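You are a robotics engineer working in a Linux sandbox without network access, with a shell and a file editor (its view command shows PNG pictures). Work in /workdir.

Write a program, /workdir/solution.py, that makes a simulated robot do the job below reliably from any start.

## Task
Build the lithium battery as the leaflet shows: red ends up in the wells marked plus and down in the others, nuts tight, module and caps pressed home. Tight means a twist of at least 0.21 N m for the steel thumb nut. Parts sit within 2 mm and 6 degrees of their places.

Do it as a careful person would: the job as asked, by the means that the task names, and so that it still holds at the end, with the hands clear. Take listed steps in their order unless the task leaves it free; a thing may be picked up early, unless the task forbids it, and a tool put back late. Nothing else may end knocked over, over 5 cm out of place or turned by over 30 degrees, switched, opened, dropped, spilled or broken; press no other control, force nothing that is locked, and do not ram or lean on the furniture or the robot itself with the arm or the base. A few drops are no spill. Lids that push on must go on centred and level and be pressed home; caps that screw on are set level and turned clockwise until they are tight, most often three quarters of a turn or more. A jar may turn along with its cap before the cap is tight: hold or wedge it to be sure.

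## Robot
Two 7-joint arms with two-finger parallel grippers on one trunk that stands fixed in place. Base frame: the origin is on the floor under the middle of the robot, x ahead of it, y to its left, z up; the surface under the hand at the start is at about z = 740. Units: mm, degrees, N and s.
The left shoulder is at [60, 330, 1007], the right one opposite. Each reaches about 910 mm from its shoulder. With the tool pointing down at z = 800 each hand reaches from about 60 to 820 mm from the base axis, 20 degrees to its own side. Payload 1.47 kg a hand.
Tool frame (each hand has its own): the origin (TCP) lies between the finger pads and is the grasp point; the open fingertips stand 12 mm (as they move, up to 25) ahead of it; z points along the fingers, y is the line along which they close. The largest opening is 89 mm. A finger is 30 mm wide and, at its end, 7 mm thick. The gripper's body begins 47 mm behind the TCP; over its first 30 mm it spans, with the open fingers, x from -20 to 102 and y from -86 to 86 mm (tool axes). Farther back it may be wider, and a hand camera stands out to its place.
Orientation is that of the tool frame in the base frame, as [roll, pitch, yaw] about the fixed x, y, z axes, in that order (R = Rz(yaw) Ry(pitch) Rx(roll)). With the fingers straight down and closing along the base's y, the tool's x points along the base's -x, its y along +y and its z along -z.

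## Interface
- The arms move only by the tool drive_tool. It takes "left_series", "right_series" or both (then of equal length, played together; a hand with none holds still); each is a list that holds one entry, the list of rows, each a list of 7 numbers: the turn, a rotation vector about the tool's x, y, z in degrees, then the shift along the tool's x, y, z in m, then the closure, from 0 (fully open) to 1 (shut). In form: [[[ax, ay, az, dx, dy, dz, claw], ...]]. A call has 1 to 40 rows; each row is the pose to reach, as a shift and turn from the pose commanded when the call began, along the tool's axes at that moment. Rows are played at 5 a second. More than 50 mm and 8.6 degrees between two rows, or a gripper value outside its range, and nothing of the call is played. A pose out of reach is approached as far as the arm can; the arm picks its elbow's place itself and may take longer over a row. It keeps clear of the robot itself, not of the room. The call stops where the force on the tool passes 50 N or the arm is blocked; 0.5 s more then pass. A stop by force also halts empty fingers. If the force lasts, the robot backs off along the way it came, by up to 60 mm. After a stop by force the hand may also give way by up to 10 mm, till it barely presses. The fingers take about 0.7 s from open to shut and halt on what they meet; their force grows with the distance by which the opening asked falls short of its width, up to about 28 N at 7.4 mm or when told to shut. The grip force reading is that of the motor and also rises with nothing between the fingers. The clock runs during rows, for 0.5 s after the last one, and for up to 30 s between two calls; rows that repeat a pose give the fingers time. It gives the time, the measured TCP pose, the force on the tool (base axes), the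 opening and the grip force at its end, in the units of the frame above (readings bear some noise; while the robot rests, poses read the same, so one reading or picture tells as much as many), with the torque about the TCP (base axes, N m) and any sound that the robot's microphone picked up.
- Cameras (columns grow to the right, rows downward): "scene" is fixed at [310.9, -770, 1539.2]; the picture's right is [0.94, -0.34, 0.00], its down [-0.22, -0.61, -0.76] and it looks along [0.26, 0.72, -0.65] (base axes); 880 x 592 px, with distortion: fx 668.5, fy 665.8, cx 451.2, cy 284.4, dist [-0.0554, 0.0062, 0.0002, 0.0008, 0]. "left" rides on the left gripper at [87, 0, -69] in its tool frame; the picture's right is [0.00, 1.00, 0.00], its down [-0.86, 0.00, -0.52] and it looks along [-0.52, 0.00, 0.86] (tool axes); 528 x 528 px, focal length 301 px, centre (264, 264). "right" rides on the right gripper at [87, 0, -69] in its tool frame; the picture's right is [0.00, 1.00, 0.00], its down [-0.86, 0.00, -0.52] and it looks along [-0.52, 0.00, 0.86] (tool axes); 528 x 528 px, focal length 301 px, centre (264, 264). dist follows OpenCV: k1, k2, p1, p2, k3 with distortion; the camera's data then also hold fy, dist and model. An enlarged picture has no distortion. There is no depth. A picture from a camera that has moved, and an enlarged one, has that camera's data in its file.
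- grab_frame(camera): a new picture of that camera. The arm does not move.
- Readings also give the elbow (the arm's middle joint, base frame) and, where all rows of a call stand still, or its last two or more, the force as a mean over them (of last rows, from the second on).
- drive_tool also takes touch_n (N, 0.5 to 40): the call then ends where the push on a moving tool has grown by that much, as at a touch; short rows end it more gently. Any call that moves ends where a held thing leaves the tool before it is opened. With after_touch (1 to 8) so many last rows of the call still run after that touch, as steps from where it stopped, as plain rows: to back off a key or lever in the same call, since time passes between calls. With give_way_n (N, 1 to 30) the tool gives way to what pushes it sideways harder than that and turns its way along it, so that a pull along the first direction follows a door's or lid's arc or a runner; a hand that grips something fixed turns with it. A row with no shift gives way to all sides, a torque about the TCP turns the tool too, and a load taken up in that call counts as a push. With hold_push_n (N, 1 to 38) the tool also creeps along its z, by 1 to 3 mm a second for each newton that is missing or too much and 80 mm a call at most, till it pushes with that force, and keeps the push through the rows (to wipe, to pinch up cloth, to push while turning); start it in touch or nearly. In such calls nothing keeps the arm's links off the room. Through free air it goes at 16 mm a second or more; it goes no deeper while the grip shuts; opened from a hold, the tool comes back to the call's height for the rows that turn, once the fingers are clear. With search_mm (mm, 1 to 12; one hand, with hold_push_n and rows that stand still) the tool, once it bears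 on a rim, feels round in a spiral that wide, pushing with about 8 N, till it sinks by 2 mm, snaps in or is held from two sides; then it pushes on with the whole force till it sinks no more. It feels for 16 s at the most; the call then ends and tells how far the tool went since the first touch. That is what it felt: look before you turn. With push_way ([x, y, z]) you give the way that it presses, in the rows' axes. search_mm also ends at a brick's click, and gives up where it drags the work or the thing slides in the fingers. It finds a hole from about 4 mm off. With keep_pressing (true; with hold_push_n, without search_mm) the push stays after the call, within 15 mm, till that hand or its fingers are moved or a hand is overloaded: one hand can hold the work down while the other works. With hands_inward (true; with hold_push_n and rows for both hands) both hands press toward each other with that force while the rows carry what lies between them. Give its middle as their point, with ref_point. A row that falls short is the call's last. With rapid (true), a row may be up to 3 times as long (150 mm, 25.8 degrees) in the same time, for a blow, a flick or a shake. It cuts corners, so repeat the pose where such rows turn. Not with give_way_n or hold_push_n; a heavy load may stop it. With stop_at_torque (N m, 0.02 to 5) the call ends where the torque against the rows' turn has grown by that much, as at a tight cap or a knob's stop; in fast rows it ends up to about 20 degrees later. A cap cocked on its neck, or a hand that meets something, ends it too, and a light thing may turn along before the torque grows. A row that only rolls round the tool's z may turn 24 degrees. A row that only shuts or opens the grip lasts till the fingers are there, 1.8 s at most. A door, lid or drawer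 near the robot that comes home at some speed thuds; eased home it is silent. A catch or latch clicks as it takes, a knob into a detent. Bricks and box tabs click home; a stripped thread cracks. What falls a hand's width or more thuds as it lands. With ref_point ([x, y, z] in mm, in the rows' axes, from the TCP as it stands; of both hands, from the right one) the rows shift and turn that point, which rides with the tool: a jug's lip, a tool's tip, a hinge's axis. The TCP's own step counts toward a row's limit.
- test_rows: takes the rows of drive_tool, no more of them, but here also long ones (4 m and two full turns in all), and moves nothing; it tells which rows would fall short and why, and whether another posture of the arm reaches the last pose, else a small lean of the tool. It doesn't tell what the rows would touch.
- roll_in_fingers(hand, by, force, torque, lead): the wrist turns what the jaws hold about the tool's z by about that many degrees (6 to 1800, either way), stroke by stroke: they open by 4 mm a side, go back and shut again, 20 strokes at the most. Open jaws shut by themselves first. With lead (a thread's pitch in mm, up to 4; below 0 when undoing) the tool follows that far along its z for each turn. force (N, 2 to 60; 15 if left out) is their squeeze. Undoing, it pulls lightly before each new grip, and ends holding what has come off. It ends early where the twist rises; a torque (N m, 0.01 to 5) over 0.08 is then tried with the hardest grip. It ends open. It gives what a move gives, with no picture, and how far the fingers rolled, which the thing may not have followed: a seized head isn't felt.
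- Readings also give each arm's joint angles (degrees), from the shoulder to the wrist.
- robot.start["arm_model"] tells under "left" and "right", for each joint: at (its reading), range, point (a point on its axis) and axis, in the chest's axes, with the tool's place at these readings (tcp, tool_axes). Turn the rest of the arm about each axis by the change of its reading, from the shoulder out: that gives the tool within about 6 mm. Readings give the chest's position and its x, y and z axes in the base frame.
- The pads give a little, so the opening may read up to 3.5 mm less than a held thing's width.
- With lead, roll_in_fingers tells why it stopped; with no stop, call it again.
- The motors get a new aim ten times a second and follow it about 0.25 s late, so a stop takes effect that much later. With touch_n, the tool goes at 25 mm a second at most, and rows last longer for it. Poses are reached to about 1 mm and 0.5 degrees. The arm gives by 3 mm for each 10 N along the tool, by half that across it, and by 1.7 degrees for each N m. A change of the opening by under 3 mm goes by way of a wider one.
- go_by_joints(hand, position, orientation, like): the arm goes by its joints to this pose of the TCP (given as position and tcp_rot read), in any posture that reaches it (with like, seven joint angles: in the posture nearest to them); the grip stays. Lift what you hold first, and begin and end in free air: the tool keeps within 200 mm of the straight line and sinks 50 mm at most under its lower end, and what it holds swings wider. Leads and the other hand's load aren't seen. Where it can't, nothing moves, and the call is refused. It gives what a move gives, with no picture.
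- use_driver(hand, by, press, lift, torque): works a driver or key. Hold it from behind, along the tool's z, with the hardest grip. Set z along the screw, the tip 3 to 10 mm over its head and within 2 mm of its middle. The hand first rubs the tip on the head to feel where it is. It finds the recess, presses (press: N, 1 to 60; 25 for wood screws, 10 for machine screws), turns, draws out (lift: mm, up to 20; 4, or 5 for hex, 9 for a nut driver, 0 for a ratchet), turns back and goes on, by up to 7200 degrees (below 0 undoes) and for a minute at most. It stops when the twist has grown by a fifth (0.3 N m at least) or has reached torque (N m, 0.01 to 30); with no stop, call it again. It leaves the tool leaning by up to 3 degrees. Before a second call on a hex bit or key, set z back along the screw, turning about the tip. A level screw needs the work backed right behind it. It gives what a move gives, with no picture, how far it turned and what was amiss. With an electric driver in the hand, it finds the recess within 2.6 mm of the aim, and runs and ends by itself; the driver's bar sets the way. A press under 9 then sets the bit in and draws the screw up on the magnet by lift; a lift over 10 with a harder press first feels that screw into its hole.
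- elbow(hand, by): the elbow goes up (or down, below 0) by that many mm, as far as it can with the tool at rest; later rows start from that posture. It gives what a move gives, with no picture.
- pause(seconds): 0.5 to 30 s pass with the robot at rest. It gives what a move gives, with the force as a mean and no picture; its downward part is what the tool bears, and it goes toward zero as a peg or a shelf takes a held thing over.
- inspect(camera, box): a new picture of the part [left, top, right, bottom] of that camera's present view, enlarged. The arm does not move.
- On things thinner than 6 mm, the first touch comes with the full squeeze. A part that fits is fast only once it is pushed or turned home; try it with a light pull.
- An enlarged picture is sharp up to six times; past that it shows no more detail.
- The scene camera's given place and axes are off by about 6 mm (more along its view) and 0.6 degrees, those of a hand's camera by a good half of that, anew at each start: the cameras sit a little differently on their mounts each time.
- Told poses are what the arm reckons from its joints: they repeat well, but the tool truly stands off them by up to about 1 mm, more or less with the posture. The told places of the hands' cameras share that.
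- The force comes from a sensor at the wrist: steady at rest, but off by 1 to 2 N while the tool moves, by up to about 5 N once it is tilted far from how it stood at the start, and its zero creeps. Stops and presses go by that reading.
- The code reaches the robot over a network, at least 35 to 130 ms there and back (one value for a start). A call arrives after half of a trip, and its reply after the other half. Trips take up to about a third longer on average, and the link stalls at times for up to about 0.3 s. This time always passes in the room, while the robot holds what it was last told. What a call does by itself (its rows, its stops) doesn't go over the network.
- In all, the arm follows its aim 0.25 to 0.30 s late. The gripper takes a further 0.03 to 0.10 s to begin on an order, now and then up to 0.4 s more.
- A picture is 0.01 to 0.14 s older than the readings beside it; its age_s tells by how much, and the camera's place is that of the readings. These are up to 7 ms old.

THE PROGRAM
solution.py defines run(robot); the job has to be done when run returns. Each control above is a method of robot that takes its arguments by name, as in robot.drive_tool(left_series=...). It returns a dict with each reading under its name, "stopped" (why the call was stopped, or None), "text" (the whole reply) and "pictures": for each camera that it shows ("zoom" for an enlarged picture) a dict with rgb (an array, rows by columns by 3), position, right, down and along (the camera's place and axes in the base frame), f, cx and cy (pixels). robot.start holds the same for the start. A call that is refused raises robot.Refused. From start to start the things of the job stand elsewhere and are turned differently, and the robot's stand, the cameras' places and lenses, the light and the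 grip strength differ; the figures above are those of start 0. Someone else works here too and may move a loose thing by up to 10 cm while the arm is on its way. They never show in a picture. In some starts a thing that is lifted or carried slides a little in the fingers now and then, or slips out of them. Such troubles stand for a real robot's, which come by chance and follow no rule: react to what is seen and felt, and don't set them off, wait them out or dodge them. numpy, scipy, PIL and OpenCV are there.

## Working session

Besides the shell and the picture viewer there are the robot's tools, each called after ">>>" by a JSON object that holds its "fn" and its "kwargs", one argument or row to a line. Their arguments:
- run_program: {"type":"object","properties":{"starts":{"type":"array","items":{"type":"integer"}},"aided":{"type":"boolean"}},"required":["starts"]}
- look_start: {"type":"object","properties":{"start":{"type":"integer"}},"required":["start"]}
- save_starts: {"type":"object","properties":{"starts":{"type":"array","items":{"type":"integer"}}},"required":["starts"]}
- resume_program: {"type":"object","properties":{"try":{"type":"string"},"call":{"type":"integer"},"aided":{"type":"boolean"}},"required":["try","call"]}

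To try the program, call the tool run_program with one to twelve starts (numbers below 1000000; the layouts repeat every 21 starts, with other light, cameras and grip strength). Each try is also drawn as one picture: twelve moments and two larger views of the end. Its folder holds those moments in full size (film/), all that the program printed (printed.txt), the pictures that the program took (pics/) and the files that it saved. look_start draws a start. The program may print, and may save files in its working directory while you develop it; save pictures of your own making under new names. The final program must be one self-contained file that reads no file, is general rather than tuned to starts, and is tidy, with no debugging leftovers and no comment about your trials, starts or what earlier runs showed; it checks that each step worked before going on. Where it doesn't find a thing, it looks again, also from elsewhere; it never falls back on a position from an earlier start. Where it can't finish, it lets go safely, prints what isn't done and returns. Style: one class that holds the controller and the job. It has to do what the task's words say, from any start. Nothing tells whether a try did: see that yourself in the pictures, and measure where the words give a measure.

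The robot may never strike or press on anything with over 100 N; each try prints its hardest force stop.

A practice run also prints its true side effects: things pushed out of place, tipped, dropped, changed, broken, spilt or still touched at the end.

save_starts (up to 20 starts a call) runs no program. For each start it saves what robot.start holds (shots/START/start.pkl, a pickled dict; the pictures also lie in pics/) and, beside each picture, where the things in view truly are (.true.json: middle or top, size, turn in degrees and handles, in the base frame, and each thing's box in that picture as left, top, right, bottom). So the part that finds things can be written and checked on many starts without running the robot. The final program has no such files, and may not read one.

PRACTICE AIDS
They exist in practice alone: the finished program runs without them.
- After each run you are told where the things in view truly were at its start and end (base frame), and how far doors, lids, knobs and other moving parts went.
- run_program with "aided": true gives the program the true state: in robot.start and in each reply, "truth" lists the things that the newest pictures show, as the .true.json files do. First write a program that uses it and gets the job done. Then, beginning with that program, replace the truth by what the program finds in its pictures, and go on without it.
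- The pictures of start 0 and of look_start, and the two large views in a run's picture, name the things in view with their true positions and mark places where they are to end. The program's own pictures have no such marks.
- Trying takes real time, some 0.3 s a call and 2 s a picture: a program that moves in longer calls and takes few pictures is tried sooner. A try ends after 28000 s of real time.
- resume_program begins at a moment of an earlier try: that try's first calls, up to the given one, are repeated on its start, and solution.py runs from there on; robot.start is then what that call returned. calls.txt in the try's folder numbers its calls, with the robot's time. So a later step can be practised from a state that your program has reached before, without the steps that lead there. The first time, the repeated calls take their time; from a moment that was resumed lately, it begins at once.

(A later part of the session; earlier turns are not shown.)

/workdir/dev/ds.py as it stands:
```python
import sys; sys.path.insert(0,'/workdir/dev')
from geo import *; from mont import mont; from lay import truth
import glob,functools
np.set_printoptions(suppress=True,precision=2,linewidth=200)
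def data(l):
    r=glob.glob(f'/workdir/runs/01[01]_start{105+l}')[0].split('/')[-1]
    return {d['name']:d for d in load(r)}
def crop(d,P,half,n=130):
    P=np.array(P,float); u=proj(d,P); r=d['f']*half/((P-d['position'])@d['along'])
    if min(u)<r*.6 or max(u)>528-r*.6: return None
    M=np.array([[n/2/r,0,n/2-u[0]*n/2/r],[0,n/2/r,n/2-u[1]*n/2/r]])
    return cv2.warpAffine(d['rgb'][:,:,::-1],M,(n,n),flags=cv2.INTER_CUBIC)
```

```bash
cd /workdir; cat src/e_look.py src/f_plan.py
```

```text
    def follow(self, thing, views, reach=4, doubt=RESTING, axes=np.eye(4), least=0.5):
        """Refits a thing where it was.  True if it is there, False if not, None if the views show too little of it."""
        before = thing.pose
        self.fit([thing], views, reach, doubt, axes)
        if thing.seen < 20 or thing.quality < least:
            thing.pose = before
        return None if thing.seen < 20 else bool(thing.quality >= least)

    # ------------------------------------------------------------ looking around

    def look(self, centre=None, radius=None):
        """A view from the working hand's camera, enlarged to a ball around a point if one is given."""
        eye = self.eye[self.hand]
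        middle, half = np.full(2, eye.half), eye.half
        if centre is not None:
            local = placed(inverse(self.tool() @ eye.pose @ self.mount[self.hand]), centre)
            half = int(np.clip(eye.f * radius / local[2], eye.half / 6, eye.half))
            middle = np.clip(middle + local[:2] * eye.f / local[2], half, 2 * eye.half - half).round()
        box = np.r_[middle - half, middle + half].astype(int).tolist()
        picture = self.call("inspect", camera=self.hand, box=box)["pictures"]["zoom"]
        return self.make_view(picture, self.hand, self.tool(), float(self.read("finger_gap")))

    def look_at(self, thing, margin=30):
        return self.look(thing.pose[:3, 3], thing.shape.size + margin)

    def aim(self, target, distance, heading, tilt, thing=None):
        """Points the camera at a target from a free and unhidden place, near to a wished heading and tilt.

        The heading counts from the way that the arm stretches out.
        """
        arm, eye, relief = self.arms[self.hand], self.eye[self.hand].pose, self.relief_without(thing)
        choices = lattice(np.arange(-120, 121, 15), np.arange(-15, 61, 7.5))
        bearing = np.degrees(np.arctan2(*(target - arm.points[1])[1::-1]))
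        tools = tool_at(target, bearing + choices[:, 0], choices[:, 1]) @ shifted(-placed(eye, distance * Z))
        joints = postures(arm, tools)
        tools, choices, joints = (values[np.isfinite(joints[:, 0])] for values in (tools, choices, joints))
        sight = np.linspace(target, (tools @ eye)[:, :3, 3], 40)[3:]
        free = (clearance(relief_of(self.things), tools, self.outside(), 20) > 25) & (self.room(self.hand, joints, relief) > 10)
        if not free.any():
            raise Trouble(f"the {self.hand} camera cannot be aimed at {target.round()}")
        cost = length((choices - (heading, tilt)) / (30, 15)) + 4 * (under(relief, sight, 8) > sight[..., 2]).any(0)
        self.travel(tools[free][cost[free].argmin()])

    def use_nearer(self, point):
        if length((point - self.arms[self.hand].points[1])[:2]) > 560:
            self.use(min(HANDS, key=lambda hand: length(point - self.arms[hand].points[1])))

    def find_station(self):
        """Takes both arms out of their first postures, finds holder and lid, and calibrates the cameras on them."""
        self.hand = "right"
        self.go(postures(self.arms["right"], tool_at((450, -200, 1190), 0, 10)))
        self.hand = "left"
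        self.go(self.read("joint angles") + (20, 0, 0, 0, 0, 0, 30))
        self.go(postures(self.arms["left"], tool_at((520, 200, 1100))))
        self.go(self.arms["left"].rest)
        self.hand, views = "right", []
        for place in ((450, -200, 1190), (560, -60, 1150), (400, 0, 1150), (600, -250, 1150)):
            if views:
                self.travel(tool_at(place, 0, 10))
            views.append(self.look())
            self.things = []
            for holder in self.search("holder", views, (590, -10), 200):
                self.search("lid", views, placed(holder.pose, -160 * X)[:2], 170)
            if len(self.things) == 2:
                break
        else:
            raise Trouble("the holder and its lid were not found")
        self.holder, lid = self.things
        self.walls = self.holder.pose[:2, 3] + (355, 575)
        for hand in HANDS[::-1]:
            self.use(hand)
            views = []
            for thing, heading, tilt in ((lid, 90, 7), (lid, 0, 0), (self.holder, 0, 38), (lid, -90, 7)):
                self.aim(thing.pose[:3, 3] + 20 * Z, 330, heading, tilt, thing)
                views.append(self.look_at(thing, 60))
            for reach in (10, 4):
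                for thing in self.things:
                    thing.pose = levelled(thing.pose, TRAY_TOP)
                self.fit(self.things, views, reach, RESTING, hand=hand)

    def survey(self):
        """Looks over the whole table, from other places each time, and brings the list of things up to date."""
        self.surveys += 1
        views, middle = [], self.holder.pose[:3, 3] - 55 * X
        for tray in self.of_kind("tray"):
            middle = tray.pose[:3, 3] + 20 * X
        for hand in (self.hand, OTHER[self.hand]):
            self.use(hand)
            centre = middle + np.sign(self.arms[hand].points[1, 1]) * 225 * Y
            for heading, tilt in ((55, 12), (-55, 12)) if self.surveys % 2 else ((0, 0), (self.surveys % 4 * 100 - 100, 30)):
                self.aim(centre + 90 * Z, 450, heading, tilt)
                views += [self.look()] + [self.look(centre + offset, 140) for offset in lattice((-120, 120), (-120, 120), [0])]
        for thing in list(self.things):
            if thing is not self.holder and self.follow(thing, views) is False:
                self.things.remove(thing)
        self.find_holder(views)
        for kind, count in self.to_come.items():
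            offset, radius = {"tray": (-20, 130), "leaflet": (240, (90, 350))}.get(kind, (0, (270, 500)))
            if len(self.of_kind(kind)) < count:
                self.search(kind, views, (middle + offset * X)[:2], radius, count - len(self.of_kind(kind)))

    def find_holder(self, views):
        """Follows the holder with all that is built on it, and looks around for it if it has been moved."""
        self.holder.pose = levelled(self.holder.pose, TRAY_TOP)
        there = self.follow(self.holder, views)
        if there is False:
            self.things.remove(self.holder)
            found = self.search("holder", views, self.holder.pose[:2, 3], 130)
            self.things = [thing for thing in self.things if thing.kind != "holder"] + [self.holder]
            if not found:
                raise Trouble("the holder is not where it was")
            self.holder.pose = found[0].pose
        return there is not None

    def examine(self, thing):
        """Finds out from close by how a small part lies, and returns it anew."""
        place = thing.pose[:3, 3]
        self.use_nearer(place)
        self.things.remove(thing)
        views = []
        for wishes in (((50, 0), (-50, 0)), ((-110, 7), (0, 45), (110, 7))):
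            for heading, tilt in wishes:
                self.aim(place, 250, heading, tilt)
                views.append(self.look(place, thing.shape.size + 45))
            for found in self.search(thing.kind, views, place[:2], 14):
                found.examined = True
                return found
        raise Trouble(f"the {thing.kind} is not where it was")

    # ------------------------------------------------------------ planning

    def room(self, hand, joints, relief):
        """By how much each posture keeps the arm off the things, the walls and the resting arm."""
        points = bones(self.arms[hand], joints)
        above = points[:, 2:7, 2] - under(relief, points[:, 2:7], 45) - 50
        apart = length(points[:, :, None] - self.arms[OTHER[hand]].resting).min(2) - 150
        return np.c_[above, apart, (self.walls - points[..., :2]).min(2)].min(1)

    def effort(self, hand, tools, points, relief, lift):
        """What it costs to come straight down to each tool pose, to take a part and to put one down; inf if it can't."""
        arm, keep = self.arms[hand], np.arange(len(tools))
        for passes in (lambda poses: clearance(relief, poses, points.tips, 2) > -3.5,
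                       lambda poses: np.isfinite(postures(arm, poses) + postures(arm, raised(poses, lift)))[:, 0],
                       lambda poses: clearance(relief, poses, points.back, 10) > 5,
                       lambda poses: clearance(relief, poses, points.front, 5) > 3,
                       lambda poses: self.room(hand, postures(arm, poses), relief) > 0):
            keep = keep[passes(tools[keep])] if len(keep) else keep
        costs, tools = np.full((2, len(tools)), np.inf), tools[keep]
        joints = postures(arm, tools).T
        near, around = (clearance(relief, tools, points.fingers, margin) for margin in (2, 6))
        lean = angle_between(tools[:, :3, 2], -Z) / 55
        cost = (lean + lean ** 3 + 3 * abs(tools[:, 2, 1]) + (joints[0] / 65) ** 4 + (36 / joints[3]) ** 4
                + (joints[4] / 110) ** 2 + (15 / joints[5]) ** 2 + (joints[6] / 130) ** 4
                + 0.7 * (around < np.minimum(near - 3, 1.5)) + 0.25 * np.clip(3.5 - near, 0, 9)
                + 1.5 * (clearance(relief, tools, points.front, 10) < 7))
        for failed in self.failures:
            cost += 4 * (length((tools - failed)[:, :3, 3]) < 25) * (length((tools - failed)[:, :3, :3]).max(1) < 0.4)
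        costs[:, keep] = np.where(near > [[1.5], [-3.5]], cost, np.inf)
        return costs

    @staticmethod
    def twins(kind, pose):
        """The poses that look the same as this one; a round part that lies gets some with a level y axis."""
        if SHAPES[kind].rotary and abs(pose[2, 2]) < 0.97:
            pose = pose @ turned(Z, np.degrees(np.arctan2(pose[2, 1], pose[2, 0])))
        return pose @ TWINS[kind]

    @staticmethod
    def lift(kind, pose):
        """How far a part is raised from a pose before it is carried off."""
        return max(CRUISE - placed(pose, SHAPES[kind].hull)[:, 2].min(), 50)

    def efforts(self, kind, pose, relief, wanted=True, limits=(69, 999), askew=0.62):
        """The costs of holding a part in a pose, by purpose (take, put), twin, hand and grip."""
        twins, tables = self.twins(kind, pose), []
        sizes = np.cumsum([len(way.grips) for way in PINCHES[kind]])
        for way, chosen in zip(PINCHES[kind], np.split(np.broadcast_to(wanted, (2, sizes[-1])), sizes[:-1], 1)):
            upward = np.moveaxis(twins[:, 2, :3] @ way.grips[:, :3, :3], 0, 1)
            sound = ((-upward[..., 2] > np.cos(np.radians(limits[0]))) & (abs(upward[..., 1]) < askew)
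                     & (abs(inverse(way.grips)[:, 0, 3]) < limits[1]))
            tables.append(np.full((2, len(twins), 2, len(way.grips)), np.inf))
            for side, hand in enumerate(HANDS):
                twin, grip = np.nonzero(sound & chosen[side])
                if len(grip):
                    tables[-1][:, twin, side, grip] = way.costs[grip] / 2 + self.effort(
                        hand, twins[twin] @ way.grips[grip], way.points, relief, self.lift(kind, pose))
        return np.concatenate(tables, -1)

    def parks(self, kind, relief, near):
        """Poses in which a part can be set down on free, even ground."""
        model, poses = SHAPES[kind], []
        spots = placed(self.of_kind("tray")[0].pose, lattice(np.arange(-145, 200, 15), np.arange(-450, 451, 15), [0]))
        spots[:, 2] = self.floor(spots)
        ring = turned(Z, np.arange(0, 360, 45))[:, :3, 0]
        spots = spots[(self.floor(spots[:, None] + 22 * ring) == spots[:, 2:]).all(1)
                      & (under(relief, spots, 22) < spots[:, 2] + 1)]
        merit = sum(under(relief, spots, margin) < spots[:, 2] + 13 for margin in (30, 45, 60, 80, 100))
        merit = merit - length(spots[:, :2] - near[:2]) / 150
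        for _ in range(20):
            spot = spots[merit.argmax()]
            merit[length(spots - spot) < 75] = -np.inf
            for turn in PARK_TURNS[kind]:
                pose = shifted(spot - spun(turn, model.hull)[:, 2].min() * Z) @ turn
                points = placed(pose, model.hull)
                if (under(relief, points, 6) < spot[2] + 1).all() and (self.floor(points) == spot[2]).all():
                    poses.append(pose)
        return poses

    def plan(self, things, goal, handicaps=(0,), ahead=()):
        """The first move of the cheapest way that brings one of the things to the goal, with stops if need be.

        `ahead` lists what will have been built by then; given that, the move is always one to a stop.
        """
        kind = things[0].kind
        relief = relief_of([*ahead, *(t for t in self.things if t.kind != kind or length((t.pose - goal)[:2, 3]) > 20)])
        reliefs = [self.relief_without(thing) for thing in things]
        finish = self.efforts(kind, goal, relief, limits=LEAN_LIMITS[kind])[0].min(0)
        starts = np.array([self.efforts(kind, thing.pose, around)[0].min(0) + handicap
                           for thing, around, handicap in zip(things, reliefs, handicaps)])
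        starts[:, HANDS.index(OTHER[self.hand])] += 0.7
        stops, puts, parks, middle = [goal], np.array([finish]), None, (things[np.argmin(handicaps)].pose + goal)[:3, 3] / 2
        for depth, wanted in enumerate((None, np.isfinite(finish) | np.isfinite(starts).any(0), True)):
            if depth:
                parks = parks or self.parks(kind, relief, middle)
                tables = np.array([self.efforts(kind, park, relief, wanted, askew=0.2 if SHAPES[kind].rotary else 0.62).min(1) for park in parks])
                takes, sets = np.moveaxis(tables.reshape(-1, 2, *finish.shape), 1, 0)
                sets = sets + length(np.reshape(parks, (-1, 1, 1, 4, 4))[..., :3, 3] - middle) / 400
                stops, puts = [goal] + parks, np.r_[finish[None], sets + np.inf]
                for _ in range(depth ** 2):
                    puts[1:] = sets + (takes + puts.min(0)).min((1, 2), keepdims=True) + REGRIP_COST
            if ahead:
                puts[0] = np.inf
            totals = starts + puts.min(0)
            if totals.min() < min(handicaps) + 9 + 12 * depth:
                break
        if not np.isfinite(totals.min()):
            raise Trouble(f"no way was found to bring the {kind} to its place")
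        which, side, grip = np.unravel_index(totals.argmin(), totals.shape)
        stop, only = puts[:, side, grip].argmin(), np.zeros(finish.shape, bool)
        only[side, grip] = True
        ends = [self.twins(kind, pose)[self.efforts(kind, pose, reliefs[which], only)[purpose, :, side, grip].argmin()]
                for purpose, pose in enumerate((things[which].pose, stops[stop]))]
        way, grip = [(way, pose) for way in PINCHES[kind] for pose in way.grips][grip]
        return Record(thing=things[which], hand=HANDS[side], way=way, grip=grip, start=ends[0], end=ends[1],
                      final=stop == 0, cost=totals.min())

    def relief_without(self, thing):
        return relief_of([other for other in self.things if other is not thing])
```

```bash
cd /workdir; cat src/g_job.py; cat dev/off.py; ls dev; cat dev/both.sh
```

```text
    # ------------------------------------------------------------ handling

    @staticmethod
    def backed_off(tool, distance):
        """The tool pose raised by a distance along the planes of its pads."""
        upward = Z - tool[2, 1] * tool[:3, 1]
        return shifted(distance * upward / upward[2]) @ tool

    def come_down(self, tool, overshoot=0):
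        """Comes down to a tool pose, by touch where anything is near; returns how far short of it the hand ends."""
        points, load = self.outside(), self.load and self.load.thing
        guard = np.clip(10 - clearance(self.relief_without(load), tool[None], points, 10)[0], 15, 110)
        above = raised(self.backed_off(tool, min(guard, 30)), max(guard - 30, 0))
        self.move(above)
        return self.feel(self.backed_off(tool, min(guard, 30)), self.backed_off(tool, -overshoot)) - overshoot

    def draw_back(self):
        """Raises the hand and its load to the height at which it travels."""
        tool = self.tool()
        height = max(CRUISE - placed(tool, self.outside())[:, 2].min(), 45)
        self.move(self.backed_off(tool, 30), raised(self.backed_off(tool, 30), height - 30))

    def take(self, move):
        """Grips a part as planned, after a last look at it, and lifts it."""
        thing = move.thing
        self.use(move.hand)
        self.open_to(move.way.opening)
        thing.pose = move.start
        self.travel(raised(thing.pose @ move.grip, self.lift(thing.kind, thing.pose)))
        views = [self.look(), self.look_at(thing)]
        for other in list(self.things):
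            if other.kind in PINCHES and self.follow(other, views, least=0.45 if other is thing else 0.25) is False:
                raise Trouble(f"the {other.kind} is not where it was")
        tool = thing.pose @ move.grip
        self.failures.append(tool)
        if self.come_down(tool) > 2.5:
            raise Trouble(f"the fingers met something on their way to the {thing.kind}")
        self.open_to(0)
        if abs(self.read("finger_gap") - move.way.width + 1) > 3.5:
            raise Trouble(f"the fingers did not close on the {thing.kind}")
        slack = (inverse(self.tool()) @ tool)[:3, 3] * (1, 0, 1)
        self.load = Record(thing=thing, way=move.way, pose=shifted(slack) @ inverse(move.grip), origin=thing.pose)
        self.draw_back()
        self.failures.pop()

    def check_load(self, views):
        """Sees how the part sits in the fingers."""
        thing, tool = self.load.thing, self.tool()
        if self.follow(thing, views, 3, GRIPPED, tool, 0.7) is False:
            self.follow(thing, views, 10, SLID, tool, max(thing.quality + 0.1, 0.45))
        self.load.pose = inverse(tool) @ thing.pose

    def release(self):
        """Lets go of the load and draws back; returns the part."""
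        thing, opening, self.load = self.load.thing, self.load.way.opening, None
        thing.examined = False
        self.open_to(opening)
        self.draw_back()
        return thing

    def put_down(self, pose):
        self.travel(raised(pose @ inverse(self.load.pose), self.lift(self.load.thing.kind, pose)))
        self.check_load([self.look_at(self.load.thing)])
        self.come_down(pose @ inverse(self.load.pose), 2)
        self.release()

    def recover(self, trouble):
        """Puts back whatever is held, clears the hand and looks everything over again."""
        print(f"Trouble: {trouble}")
        for step in (self.get_clear, self.get_clear, self.survey):
            try:
                step()
            except Trouble as further:
                print(f"Trouble: {further}")

    def get_clear(self):
        if self.opening[self.hand] == 0 and not self.load:
            self.open_to(min(self.read("finger_gap") + 12, WIDEST))
        if placed(self.tool(), self.outside())[:, 2].min() < CRUISE - 5:
            self.draw_back()
        if self.load:
            self.put_down(self.load.origin)

    def choose(self, kind, goal):
        """The next move that brings a part of this kind toward the goal; small parts are examined first."""
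        while True:
            things = self.of_kind(kind)
            if not things:
                raise Trouble(f"no {kind} is in sight")
            move = self.plan(things, goal, [self.handicap(thing, goal) for thing in things])
            standing = kind == "cell" and abs(move.thing.pose[2, 2]) > 0.95
            if standing or kind in ("lid", "divider") or getattr(move.thing, "examined", False):
                return move
            self.examine(move.thing)

    def handicap(self, thing, goal):
        """Cells that stand the right way up go first, and of those the ones that the growing battery would hem in."""
        if thing.kind != "cell":
            return 0
        wrong = thing.pose[2, 2] > -0.9 if goal[2, 2] < 0 else thing.pose[2, 2] < -0.9
        apart = abs(placed(inverse(self.holder.pose), thing.pose[:3, 3])[:2]) > (170, 200)
        return 20 * wrong + 3 * apart.any() - 40 * (length((thing.pose - goal)[:2, 3]) < 20)

    def make_room(self):
        """Moves small parts away from beside the holder while the hand can still get at them."""
        lid = dict(SEATS)["lid"]
        built = Record(pose=self.holder.pose, shape=joined(SHAPES["holder"], SHAPES["lid"], lid))
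        relief = relief_of([built, *self.of_kind("tray"), *self.of_kind("leaflet")])
        for thing in [thing for thing in self.things if thing.kind in ("nut", "module", *TERMINALS)]:
            if length((thing.pose - built.pose)[:3, 3]) > 260 or self.efforts(thing.kind, thing.pose, relief)[0].min() < 4:
                continue
            thing = thing if getattr(thing, "examined", False) else self.examine(thing)
            try:
                move = self.plan([thing], built.pose @ dict(SEATS)[thing.kind], ahead=[built])
            except Trouble:
                continue
            self.take(move)
            self.put_down(move.end)

    # ------------------------------------------------------------ the job

    def line_up(self, seat):
        """Looks at the holder and at the load, and returns the tool pose that seats the one on the other."""
        views = [self.look(), self.look_at(self.load.thing)]
        self.check_load(views)
        self.find_holder(views)
        return self.holder.pose @ seat @ inverse(self.load.pose)

    def carry(self, seat):
        """Carries the load over its seat, wherever the holder stands by then."""
        kind = self.load.thing.kind
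        tool = self.holder.pose @ seat @ inverse(self.load.pose)
        for _ in range(3):
            self.travel(raised(tool, self.lift(kind, self.holder.pose @ seat)))
            expected, tool = tool, self.line_up(seat)
            if length((tool - expected)[:3, 3]) < 12:
                return tool
        raise Trouble("the holder does not stay in its place")

    def lower_onto(self, seat, above, within):
        """Lowers the load by touch till it is within a height of its seat, trying a little aside if it is not."""
        tool = self.carry(seat)
        for nudge in NUDGES:
            self.move(raised(tool, above))
            tool = shifted(nudge) @ self.line_up(seat)
            if self.feel(raised(tool, above - 2), raised(tool, -2)) - 2 < within:
                return tool
        raise Trouble(f"the {self.load.thing.kind} does not go into its place")

    def confirm(self, thing, seat):
        """Checks by sight that a part sits in its place, and makes it a part of the holder."""
        thing.pose = self.holder.pose @ seat
        views = [self.look(), self.look_at(thing)]
        self.find_holder(views)
        thing.pose = goal = self.holder.pose @ seat
        there = self.follow(thing, views, 4, (3, 3, 0.3, 2, 2, 2))
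        if not there or length((thing.pose - goal)[:3, 3]) > 2.5 or angle_between(thing.pose[:3, 2], goal[:3, 2]) > 5:
            self.follow(thing, views, 12, LOOSE)
            raise Trouble(f"the {thing.kind} does not sit in its place")
        self.attach(thing, seat)

    def attach(self, thing, seat):
        self.things.remove(thing)
        self.to_come[thing.kind] -= 1
        self.holder.shape = self.shapes["holder"] = joined(self.holder.shape, thing.shape, seat)

    def fit_cell(self, seat):
        self.lower_onto(seat, 32, 3)
        return self.release()

    def fit_divider(self, seat):
        """Sets one corner into its slot first, and slides it against the slot's end so that the other corner clears."""
        self.move(raised(self.carry(seat), 50))
        tool, along = self.line_up(seat), self.holder.pose[:3, 1]
        along = along * np.sign(along @ tool[:3, 2] + 1e-3)
        corner = self.holder.pose[:3, 3] + 100 * along + 9 * Z
        dipped = about(tool, 3 * np.cross(Z, along), corner)
        if self.feel(*[shifted(height * Z - 3 * along) @ dipped for height in (42, 24)]) > 3:
            raise Trouble("the divider's corner does not go into its slot")
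        self.move(shifted(24 * Z + along) @ dipped, shifted(21 * Z + 0.5 * along) @ tool, step=2, dwell=2)
        if self.feel(raised(tool, -1), force=7) > 9:
            raise Trouble("the divider does not go into its slots")
        return self.release()

    def fit_lid(self, seat):
        self.lower_onto(seat, 26, 3)
        return self.release()

    def fit_snapping(self, seat, above, force):
        tool = self.lower_onto(seat, above, 11)
        reply = self.move(self.tool(), dwell=4, hold_push_n=force, search_mm=3, push_way=spun(inverse(tool), -Z).tolist())
        return self.release()

    def bring(self, kind, seat):
        """Brings one part into its place, by way of stops if need be."""
        for _ in range(8):
            goal = raised(self.holder.pose @ seat, 6 * (kind == "divider"))
            move = self.choose(kind, goal)
            self.take(move)
            if move.final:
                turned_seat = seat @ inverse(goal) @ move.end
                fitter = {"cell": self.fit_cell, "divider": self.fit_divider, "lid": self.fit_lid, "nut": self.fit_nut,
                          "module": lambda s: self.fit_snapping(s, 20, 22)}.get(kind, lambda s: self.fit_snapping(s, 25, 15))
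                return self.confirm(fitter(turned_seat), seat)
            self.put_down(move.end)
        raise Trouble(f"the {kind} was set down too often")

    def fit_nut(self, seat):
        raise SystemExit

    def persist(self, step, *arguments):
        for _ in range(5):
            try:
                return step(*arguments)
            except Trouble as trouble:
                self.recover(trouble)
        raise Trouble("a step failed again and again")

    def build(self):
        try:
            self.find_station()
            self.survey()
            for kind, seat in SEATS[len(self.done):]:
                if kind == "cell":
                    self.persist(self.make_room)
                self.persist(self.bring, kind, seat)
                self.done.append(kind)
            self.rest()
        except Trouble as trouble:
            print(f"Not finished: {trouble}")


def run(robot):
    BatteryBuilder(robot).build()
"""offline harness"""
import sys; sys.path.insert(0,'/workdir/dev')
from ds import *
import time
src=''.join(open(f).read() for f in sorted(glob.glob('/workdir/src/*.py')))
open('/workdir/dev/built.py','w').write(src)
from built import *
def toolof(d):
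    p,r=d['tcp'][d['hand']]; F=np.eye(4); F[:3,:3]=Rotation.from_euler('xyz',r,degrees=True).as_matrix(); F[:3,3]=p; return F
def bare():
    b=BatteryBuilder.__new__(BatteryBuilder); b.mount={h:np.eye(4) for h in HANDS}; b.things=[]; return b
def mk(b,d,gap=88.8):
    v=b.make_view(d,d['hand'],toolof(d),gap); v.name=d['name']; return v
def thing(kind,pose): return Record(kind=kind,shape=SHAPES[kind],pose=pose)
def show(b,v,things,gamma=.7):
    im=(255*(np.clip(np.nan_to_num(np.exp(v.image)-10,nan=90),0,255)/255)**gamma).astype('B')[:,:,::-1].copy()
    for t in things:
        m=b.unhidden(t,v,b.things)
        if not m.any(): continue
        P,O,off,st,px=b.match_edges(t,v,.8,m)
        uv=b.pixels(v,placed(inverse(b.camera(v)),P)); ok=st*(abs(off)<.45+1.2*px)>.5
        for u,o in zip(uv,ok): cv2.circle(im,tuple((u*16).astype(int).tolist()),20,(0,255,0) if o else (255,0,255),-1,cv2.LINE_AA,4)
    return im
def desc(t): return f"{t.kind} {t.pose[:3,3]} {turn_of(t.pose)} q{t.quality:.2f} n{t.seen}"
def rigid(F): return np.r_[F[:3,3],turn_of(F)]
base.py
both.sh
built.py
ds.py
geo.py
kin.py
lay.py
meas.py
meas2.py
meas3.py
model.py
mont.py
off.py
p1.py
p2.py
p3.py
p4.py
p5.py
p6.py
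p7.py
st0.pkl
st1.pkl
st10.pkl
st11.pkl
st12.pkl
st13.pkl
st14.pkl
st15.pkl
st16.pkl
st17.pkl
st18.pkl
st19.pkl
st2.pkl
st20.pkl
st3.pkl
st4.pkl
st5.pkl
st6.pkl
st7.pkl
st8.pkl
st9.pkl
sv0.pkl
sv1.pkl
sv10.pkl
sv11.pkl
sv12.pkl
sv13.pkl
sv14.pkl
sv15.pkl
sv16.pkl
sv17.pkl
sv18.pkl
sv19.pkl
sv2.pkl
sv20.pkl
sv3.pkl
sv4.pkl
sv5.pkl
sv6.pkl
sv7.pkl
sv8.pkl
sv9.pkl
t1.py
t10.py
t11.py
t12.py
t13.py
t2.py
t3.py
t4.py
t5.py
t6.py
t7.py
t8.py
t9.py
tune.py
x1.py
x2.py
x3.py
x4.py
x5.py
xp.py
#!/bin/bash
export OMP_NUM_THREADS=1 OPENBLAS_NUM_THREADS=1
python3 $1 0 1 2 3 4 5 6 7 8 9 10 > /tmp/a.txt 2>&1 &  sleep 1.5; python3 $1 11 12 13 14 15 16 17 18 19 20 > /tmp/b.txt 2>&1; wait; cat /tmp/a.txt /tmp/b.txt
```

```bash
cd /workdir; cat solution.py | head -120; ls runs shots | head -80
```

```text
import numpy as np, cv2, time, pickle
from scipy.spatial.transform import Rotation as Rot

def down(yaw=0.0, tilt=0.0):
    """yaw 0: camera toward the robot. tilt>0: camera side goes up."""
    return Rot.from_euler('z', yaw, degrees=True) * Rot.from_euler('y', 180, degrees=True) * Rot.from_euler('y', tilt, degrees=True)

class Dev:
    def __init__(s, robot):
        s.robot=robot; s.r=dict(robot.start); s.claw={'left':0,'right':0}; s.log=[]
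    def pose(s,h):
        return np.array(s.r[h+'_position'],float), Rot.from_euler('xyz', s.r[h+'_tcp_rot'], degrees=True)
    def rows(s,h,pts,step=45,astep=8):
        p0,R0=s.pose(h); rows=[]; p,R=p0,R0
        for q,Q in pts:
            q=np.array(q,float); rv=(R.inv()*Q).as_rotvec()
            n=max(1,int(np.ceil(max(np.linalg.norm(q-p)/step,np.degrees(np.linalg.norm(rv))/astep))))
            for k in range(1,n+1):
                Rk=R*Rot.from_rotvec(rv*k/n); pk=p+(q-p)*k/n
                rows.append(list((R0.inv()*Rk).as_rotvec(degrees=True))+list(R0.inv().apply(pk-p0)/1000)+[s.claw[h]])
            p,R=q,Q
        return [[float(v) for v in r] for r in rows]
    def drive(s,h,rows,**k):
        r=s.robot.drive_tool(**{h+'_series':[rows]},**k); s.r.update(r); return r
    def go(s,h,p,R=None,step=45,**k):
        if R is None: R=s.pose(h)[1]
        r=s.drive(h,s.rows(h,[(p,R)],step),**k)
        q,Q=s.pose(h)
        print('go',h,np.round(p,1),'err',np.round(q-p,1),np.round((Q*R.inv()).as_rotvec(degrees=True),2),'F',r[h+'_ft_force'],r['stopped'] or '')
        return r
    def grip(s,h,c):
        s.claw[h]=c; r=s.drive(h,[[0,0,0,0,0,0,c]]); print('grip',c,r[h+'_finger_gap'],r[h+'_finger_force'],r['time_s']); return r
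    def keep(s,name,pic,h):
        d=dict(pic); d['name']=name; d['hand']=h; d['tcp']={k:(s.r[k+'_position'],s.r[k+'_tcp_rot']) for k in ('left','right')}
        cv2.imwrite(name+'.png',pic['rgb'][:,:,::-1]); d.pop('rgb'); s.log.append(d); pickle.dump(s.log,open('log.pkl','wb'))
        return pic
    def frame(s,h,name):
        return s.keep(name,s.robot.grab_frame(camera=h)['pictures'][h],h)
    def zoom(s,h,P,half,name):
        p,R=s.pose(h); c=p+R.apply([87,0,-69])
        ax=R.apply([[0,1,0],[-.8557,0,-.5174],[-.5174,0,.8557]]); v=ax@(np.array(P)-c)
        u=264+300.6*v[:2]/v[2]; w=300.6*half/v[2]
        box=[int(max(0,u[0]-w)),int(max(0,u[1]-w)),int(min(528,u[0]+w)),int(min(528,u[1]+w))]
        z=s.robot.inspect(camera=h,box=box); print(name,box,z['text'],z['pictures']['zoom']['rgb'].shape)
        return s.keep(name,z['pictures']['zoom'],h)
def turn(axis, deg):
    return Rot.from_rotvec(np.asarray(axis, float) * np.radians(deg)).as_matrix()
class Arm:
    def __init__(s, m, chest):
        s.at=np.array(m['at']); s.lim=np.array(m['range']); s.pt=np.array(m['point'])+chest; s.ax=np.array(m['axis']); s.ax/=np.linalg.norm(s.ax,axis=1)[:,None]
        s.tcp=np.array(m['tcp'])+chest; s.R=Rot.from_matrix(np.array(m['tool_axes']).T).as_matrix()
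        s.side=np.sign(s.pt[0,1])
    def fk(s,q):
        Rs=Rot.from_rotvec(s.ax*np.radians(q-s.at)[:,None]).as_matrix()
        R=np.eye(3); t=np.zeros(3); P=np.zeros((7,3)); A=np.zeros((7,3))
        for i in range(7):
            P[i]=R@s.pt[i]+t; A[i]=R@s.ax[i]
            R=R@Rs[i]; t=P[i]-R@s.pt[i]
        return R@s.tcp+t,R@s.R,P,A
    def ik(s,p,R,seed=None):
        d=p-s.pt[0]
        q=np.array([-s.side*np.degrees(np.arctan2(d[1],d[0])),10,0,90,0,80,0.]) if seed is None else np.array(seed,float)
        if seed is None:
            E=s.fk(q)[1].T@R; q[6]=np.degrees(np.arctan2(E[1,0]-E[0,1],E[0,0]+E[1,1]))*np.sign(s.ax[6]@s.R[:,2])
        free=[0,1,3,4,5,6]
        for it in range(40):
            t,Q,P,A=s.fk(q)
            e=np.r_[p-t,200*Rot.from_matrix(R@Q.T).as_rotvec()]
            if np.abs(e).max()<0.05: break
            J=np.c_[np.cross(A,t-P),200*A].T[:,free]
            dq=np.linalg.solve(J.T@J+100*np.eye(6),J.T@e); dq*=min(1,0.4/np.abs(dq).max())
            q[free]+=np.degrees(dq)
        else: return None
        q[6]=(q[6]+180)%360-180
        return q
class Dev2(Dev):
    def __init__(s,robot):
        Dev.__init__(s,robot); s.arm={h:Arm(robot.start['arm_model'][h],np.array([0,0,1007.])) for h in ('left','right')}
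    def jgo(s,h,p,R):
        p=np.array(p,float); q=s.arm[h].ik(p,R.as_matrix()); t=time.time(); t0=s.r['time_s']
        try: r=s.robot.go_by_joints(hand=h,position=p.tolist(),orientation=R.as_euler('xyz',degrees=True).tolist(),like=q.tolist())
        except s.robot.Refused as e: print('REFUSED',e,q); return
        s.r.update(r); a,Q=s.pose(h)
        print('jgo',h,p,'err',np.round(a-p,1),np.round((Q*R.inv()).as_rotvec(degrees=True),2),'q',np.round(q),'dq',np.round(np.array(r[h+'_joint angles'])-q,1),'dt %.1f real %.1f'%(r['time_s']-t0,time.time()-t),r['stopped'] or '')
        return r
    def show(s,h): print('   ',h,'J',s.r[h+'_joint angles'],'t',s.r['time_s'])
np.set_printoptions(suppress=True,precision=2,linewidth=200)
def ori(heading,tilt=0.0): return down(heading+180,tilt)
def viewpose(target,heading,tilt,slant,dist):
    """camera at dist from target; ray is slant degrees off vertical (camera displaced toward heading)."""
    R=ori(heading,tilt); a=np.radians(heading); s=np.radians(slant)
    c=np.array(target,float)+dist*np.array([np.cos(a)*np.sin(s),np.sin(a)*np.sin(s),np.cos(s)])
    return c-R.apply([87,0,-69]),R
ARM_MODEL={'left': {'at': [72.1, -25.77, -42.25, 122.51, -17.36, 77.7, -143.28], 'range': [[-175.0, 175.0], [-116.0, 118.0], [-175.0, 175.0], [-3.0, 181.0], [-175.0, 175.0], [-95.0, 178.0], [-175.0, 175.0]], 'point': [[60.0, 330.0, 0.0], [60.0, 330.0, 0.0], [20.9, 451.2, 263.9], [65.2, 428.7, 280.8], [360.2, 238.2, 280.2], [360.2, 238.2, 280.2], [421.2, 192.8, 183.2]], 'axis': [[0.0, 0.0, -1.0], [0.9516, 0.3073, 0.0], [0.1336, -0.4137, -0.9006], [0.5184, 0.8037, -0.2922], [-0.7841, 0.5831, 0.2127], [0.5966, 0.8025, -0.0008], [0.0002, 0.0009, 1.0]], 'slides': [False, False, False, False, False, False, False], 'tcp': [421.1, 192.7, 33.4], 'tool_axes':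 [[-1.0, -0.0016, 0.0002], [-0.0016, 1.0, -0.0009], [-0.0002, -0.0009, -1.0]]}, 'right': {'at': [92.07, -37.41, -52.39, 117.55, -28.87, 87.72, -132.62], 'range': [[-175.0, 175.0], [-116.0, 118.0], [-175.0, 175.0], [-3.0, 181.0], [-175.0, 175.0], [-95.0, 178.0], [-175.0, 175.0]], 'point': [[60.0, -330.0, 0.0], [60.0, -330.0, 0.0], [66.4, -507.9, 232.7], [107.1, -480.9, 252.2], [367.9, -252.3, 306.8], [367.9, -252.3, 306.8], [419.5, -196.3, 209.9]], 'axis': [[0.0, 0.0, 1.0], [-0.9993, -0.0362, 0.0], [0.022, -0.6071, 0.7943], [-0.6327, 0.6067, 0.4812], [0.6761, 0.7358, -0.0386], [-0.7363, 0.6766, -0.0014], [0.0018, -0.0002, -1.0]], 'slides': [False, False, False, False, False, False, False], 'tcp': [419.8, -196.4, 60.1], 'tool_axes': [[-1.0, -0.0007, -0.0018], [-0.0007, 1.0, -0.0002], [0.0018, -0.0002, -1.0]]}}
class X(Dev2):
    def __init__(s,robot):
        if 'arm_model' not in robot.start: robot.start['arm_model']=ARM_MODEL
        Dev2.__init__(s,robot)
        for h in ('left','right'):
            if s.r[h+'_finger_gap']<85: s.claw[h]=1.0 if s.r[h+'_finger_force']>10 else 1-s.r[h+'_finger_gap']/88.9
    def J(s,h,p,R):
        p=np.array(p,float); q=s.arm[h].ik(p,R.as_matrix())
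        r=s.robot.go_by_joints(hand=h,position=p.tolist(),orientation=R.as_euler('xyz',degrees=True).tolist(),like=q.tolist()); s.r.update(r)
        if r['stopped']: print('J stopped',r['stopped'])
        s.cmd=getattr(s,'cmd',{}); s.cmd[h]=(p,R)
    def M(s,h,p,R=None,step=45,note=None,hold=0,**k):
        """rows relative to the last commanded pose"""
        p0,R0=s.cmd[h]; R=R0 if R is None else R; p=np.array(p,float)
        rv=(R0.inv()*R).as_rotvec(degrees=True); dp=R0.inv().apply(p-p0)
        n=max(1,int(np.ceil(max(np.linalg.norm(dp)/step,np.linalg.norm(rv)/8))))
        rows=[[float(v) for v in np.r_[rv*i/n,dp*i/n/1000,s.claw[h]]] for i in range(1,n+1)]
        rows+=rows[-1:]*hold
        r=s.drive(h,rows,**k); q,Q=s.pose(h)
        s.cmd[h]=(q,Q) if (r['stopped'] or 'hold_push_n' in k or 'give_way_n' in k) else (p,R)
        if note is not None: print(note,'to',p,'err',q-p,(Q*R.inv()).as_rotvec(degrees=True),'F',r[h+'_ft_force'],'M',r[h+'_moment'],'gap',r[h+'_finger_gap'],'t',r['time_s'],r['stopped'] or '', s.extra(r))
        return r
    def extra(s,r):
        return [l for l in r['text'].split('\n') if not l.startswith(('left_','right_','chest','time_s','truth','left joints','right joints','stopped')) and l.strip()]
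    def G(s,h,gap,note=None):
        s.claw[h]=1-gap/88.9; r=s.drive(h,[[0,0,0,0,0,0,s.claw[h]]])
runs:
003_start2
004_start0
005_start0
006_start1
007_start16
008_start17
008_start7
009_start17
009_start18
009_start19
009_start5
009_start6
009_start7
010_start105
010_start106
010_start107
010_start108
010_start109
010_start110
010_start111
010_start112
010_start113
010_start114
010_start115
010_start116
011_start117
011_start118
011_start119
011_start120
011_start121
011_start122
011_start123
011_start124
011_start125
012_start16
013_start16
014_start16
015_start16
016_start16
017_start16

shots:
0
1
10
11
12
13
14
15
16
17
18
19
2
20
21
22
3
4
42
5
6
7
8
9
```

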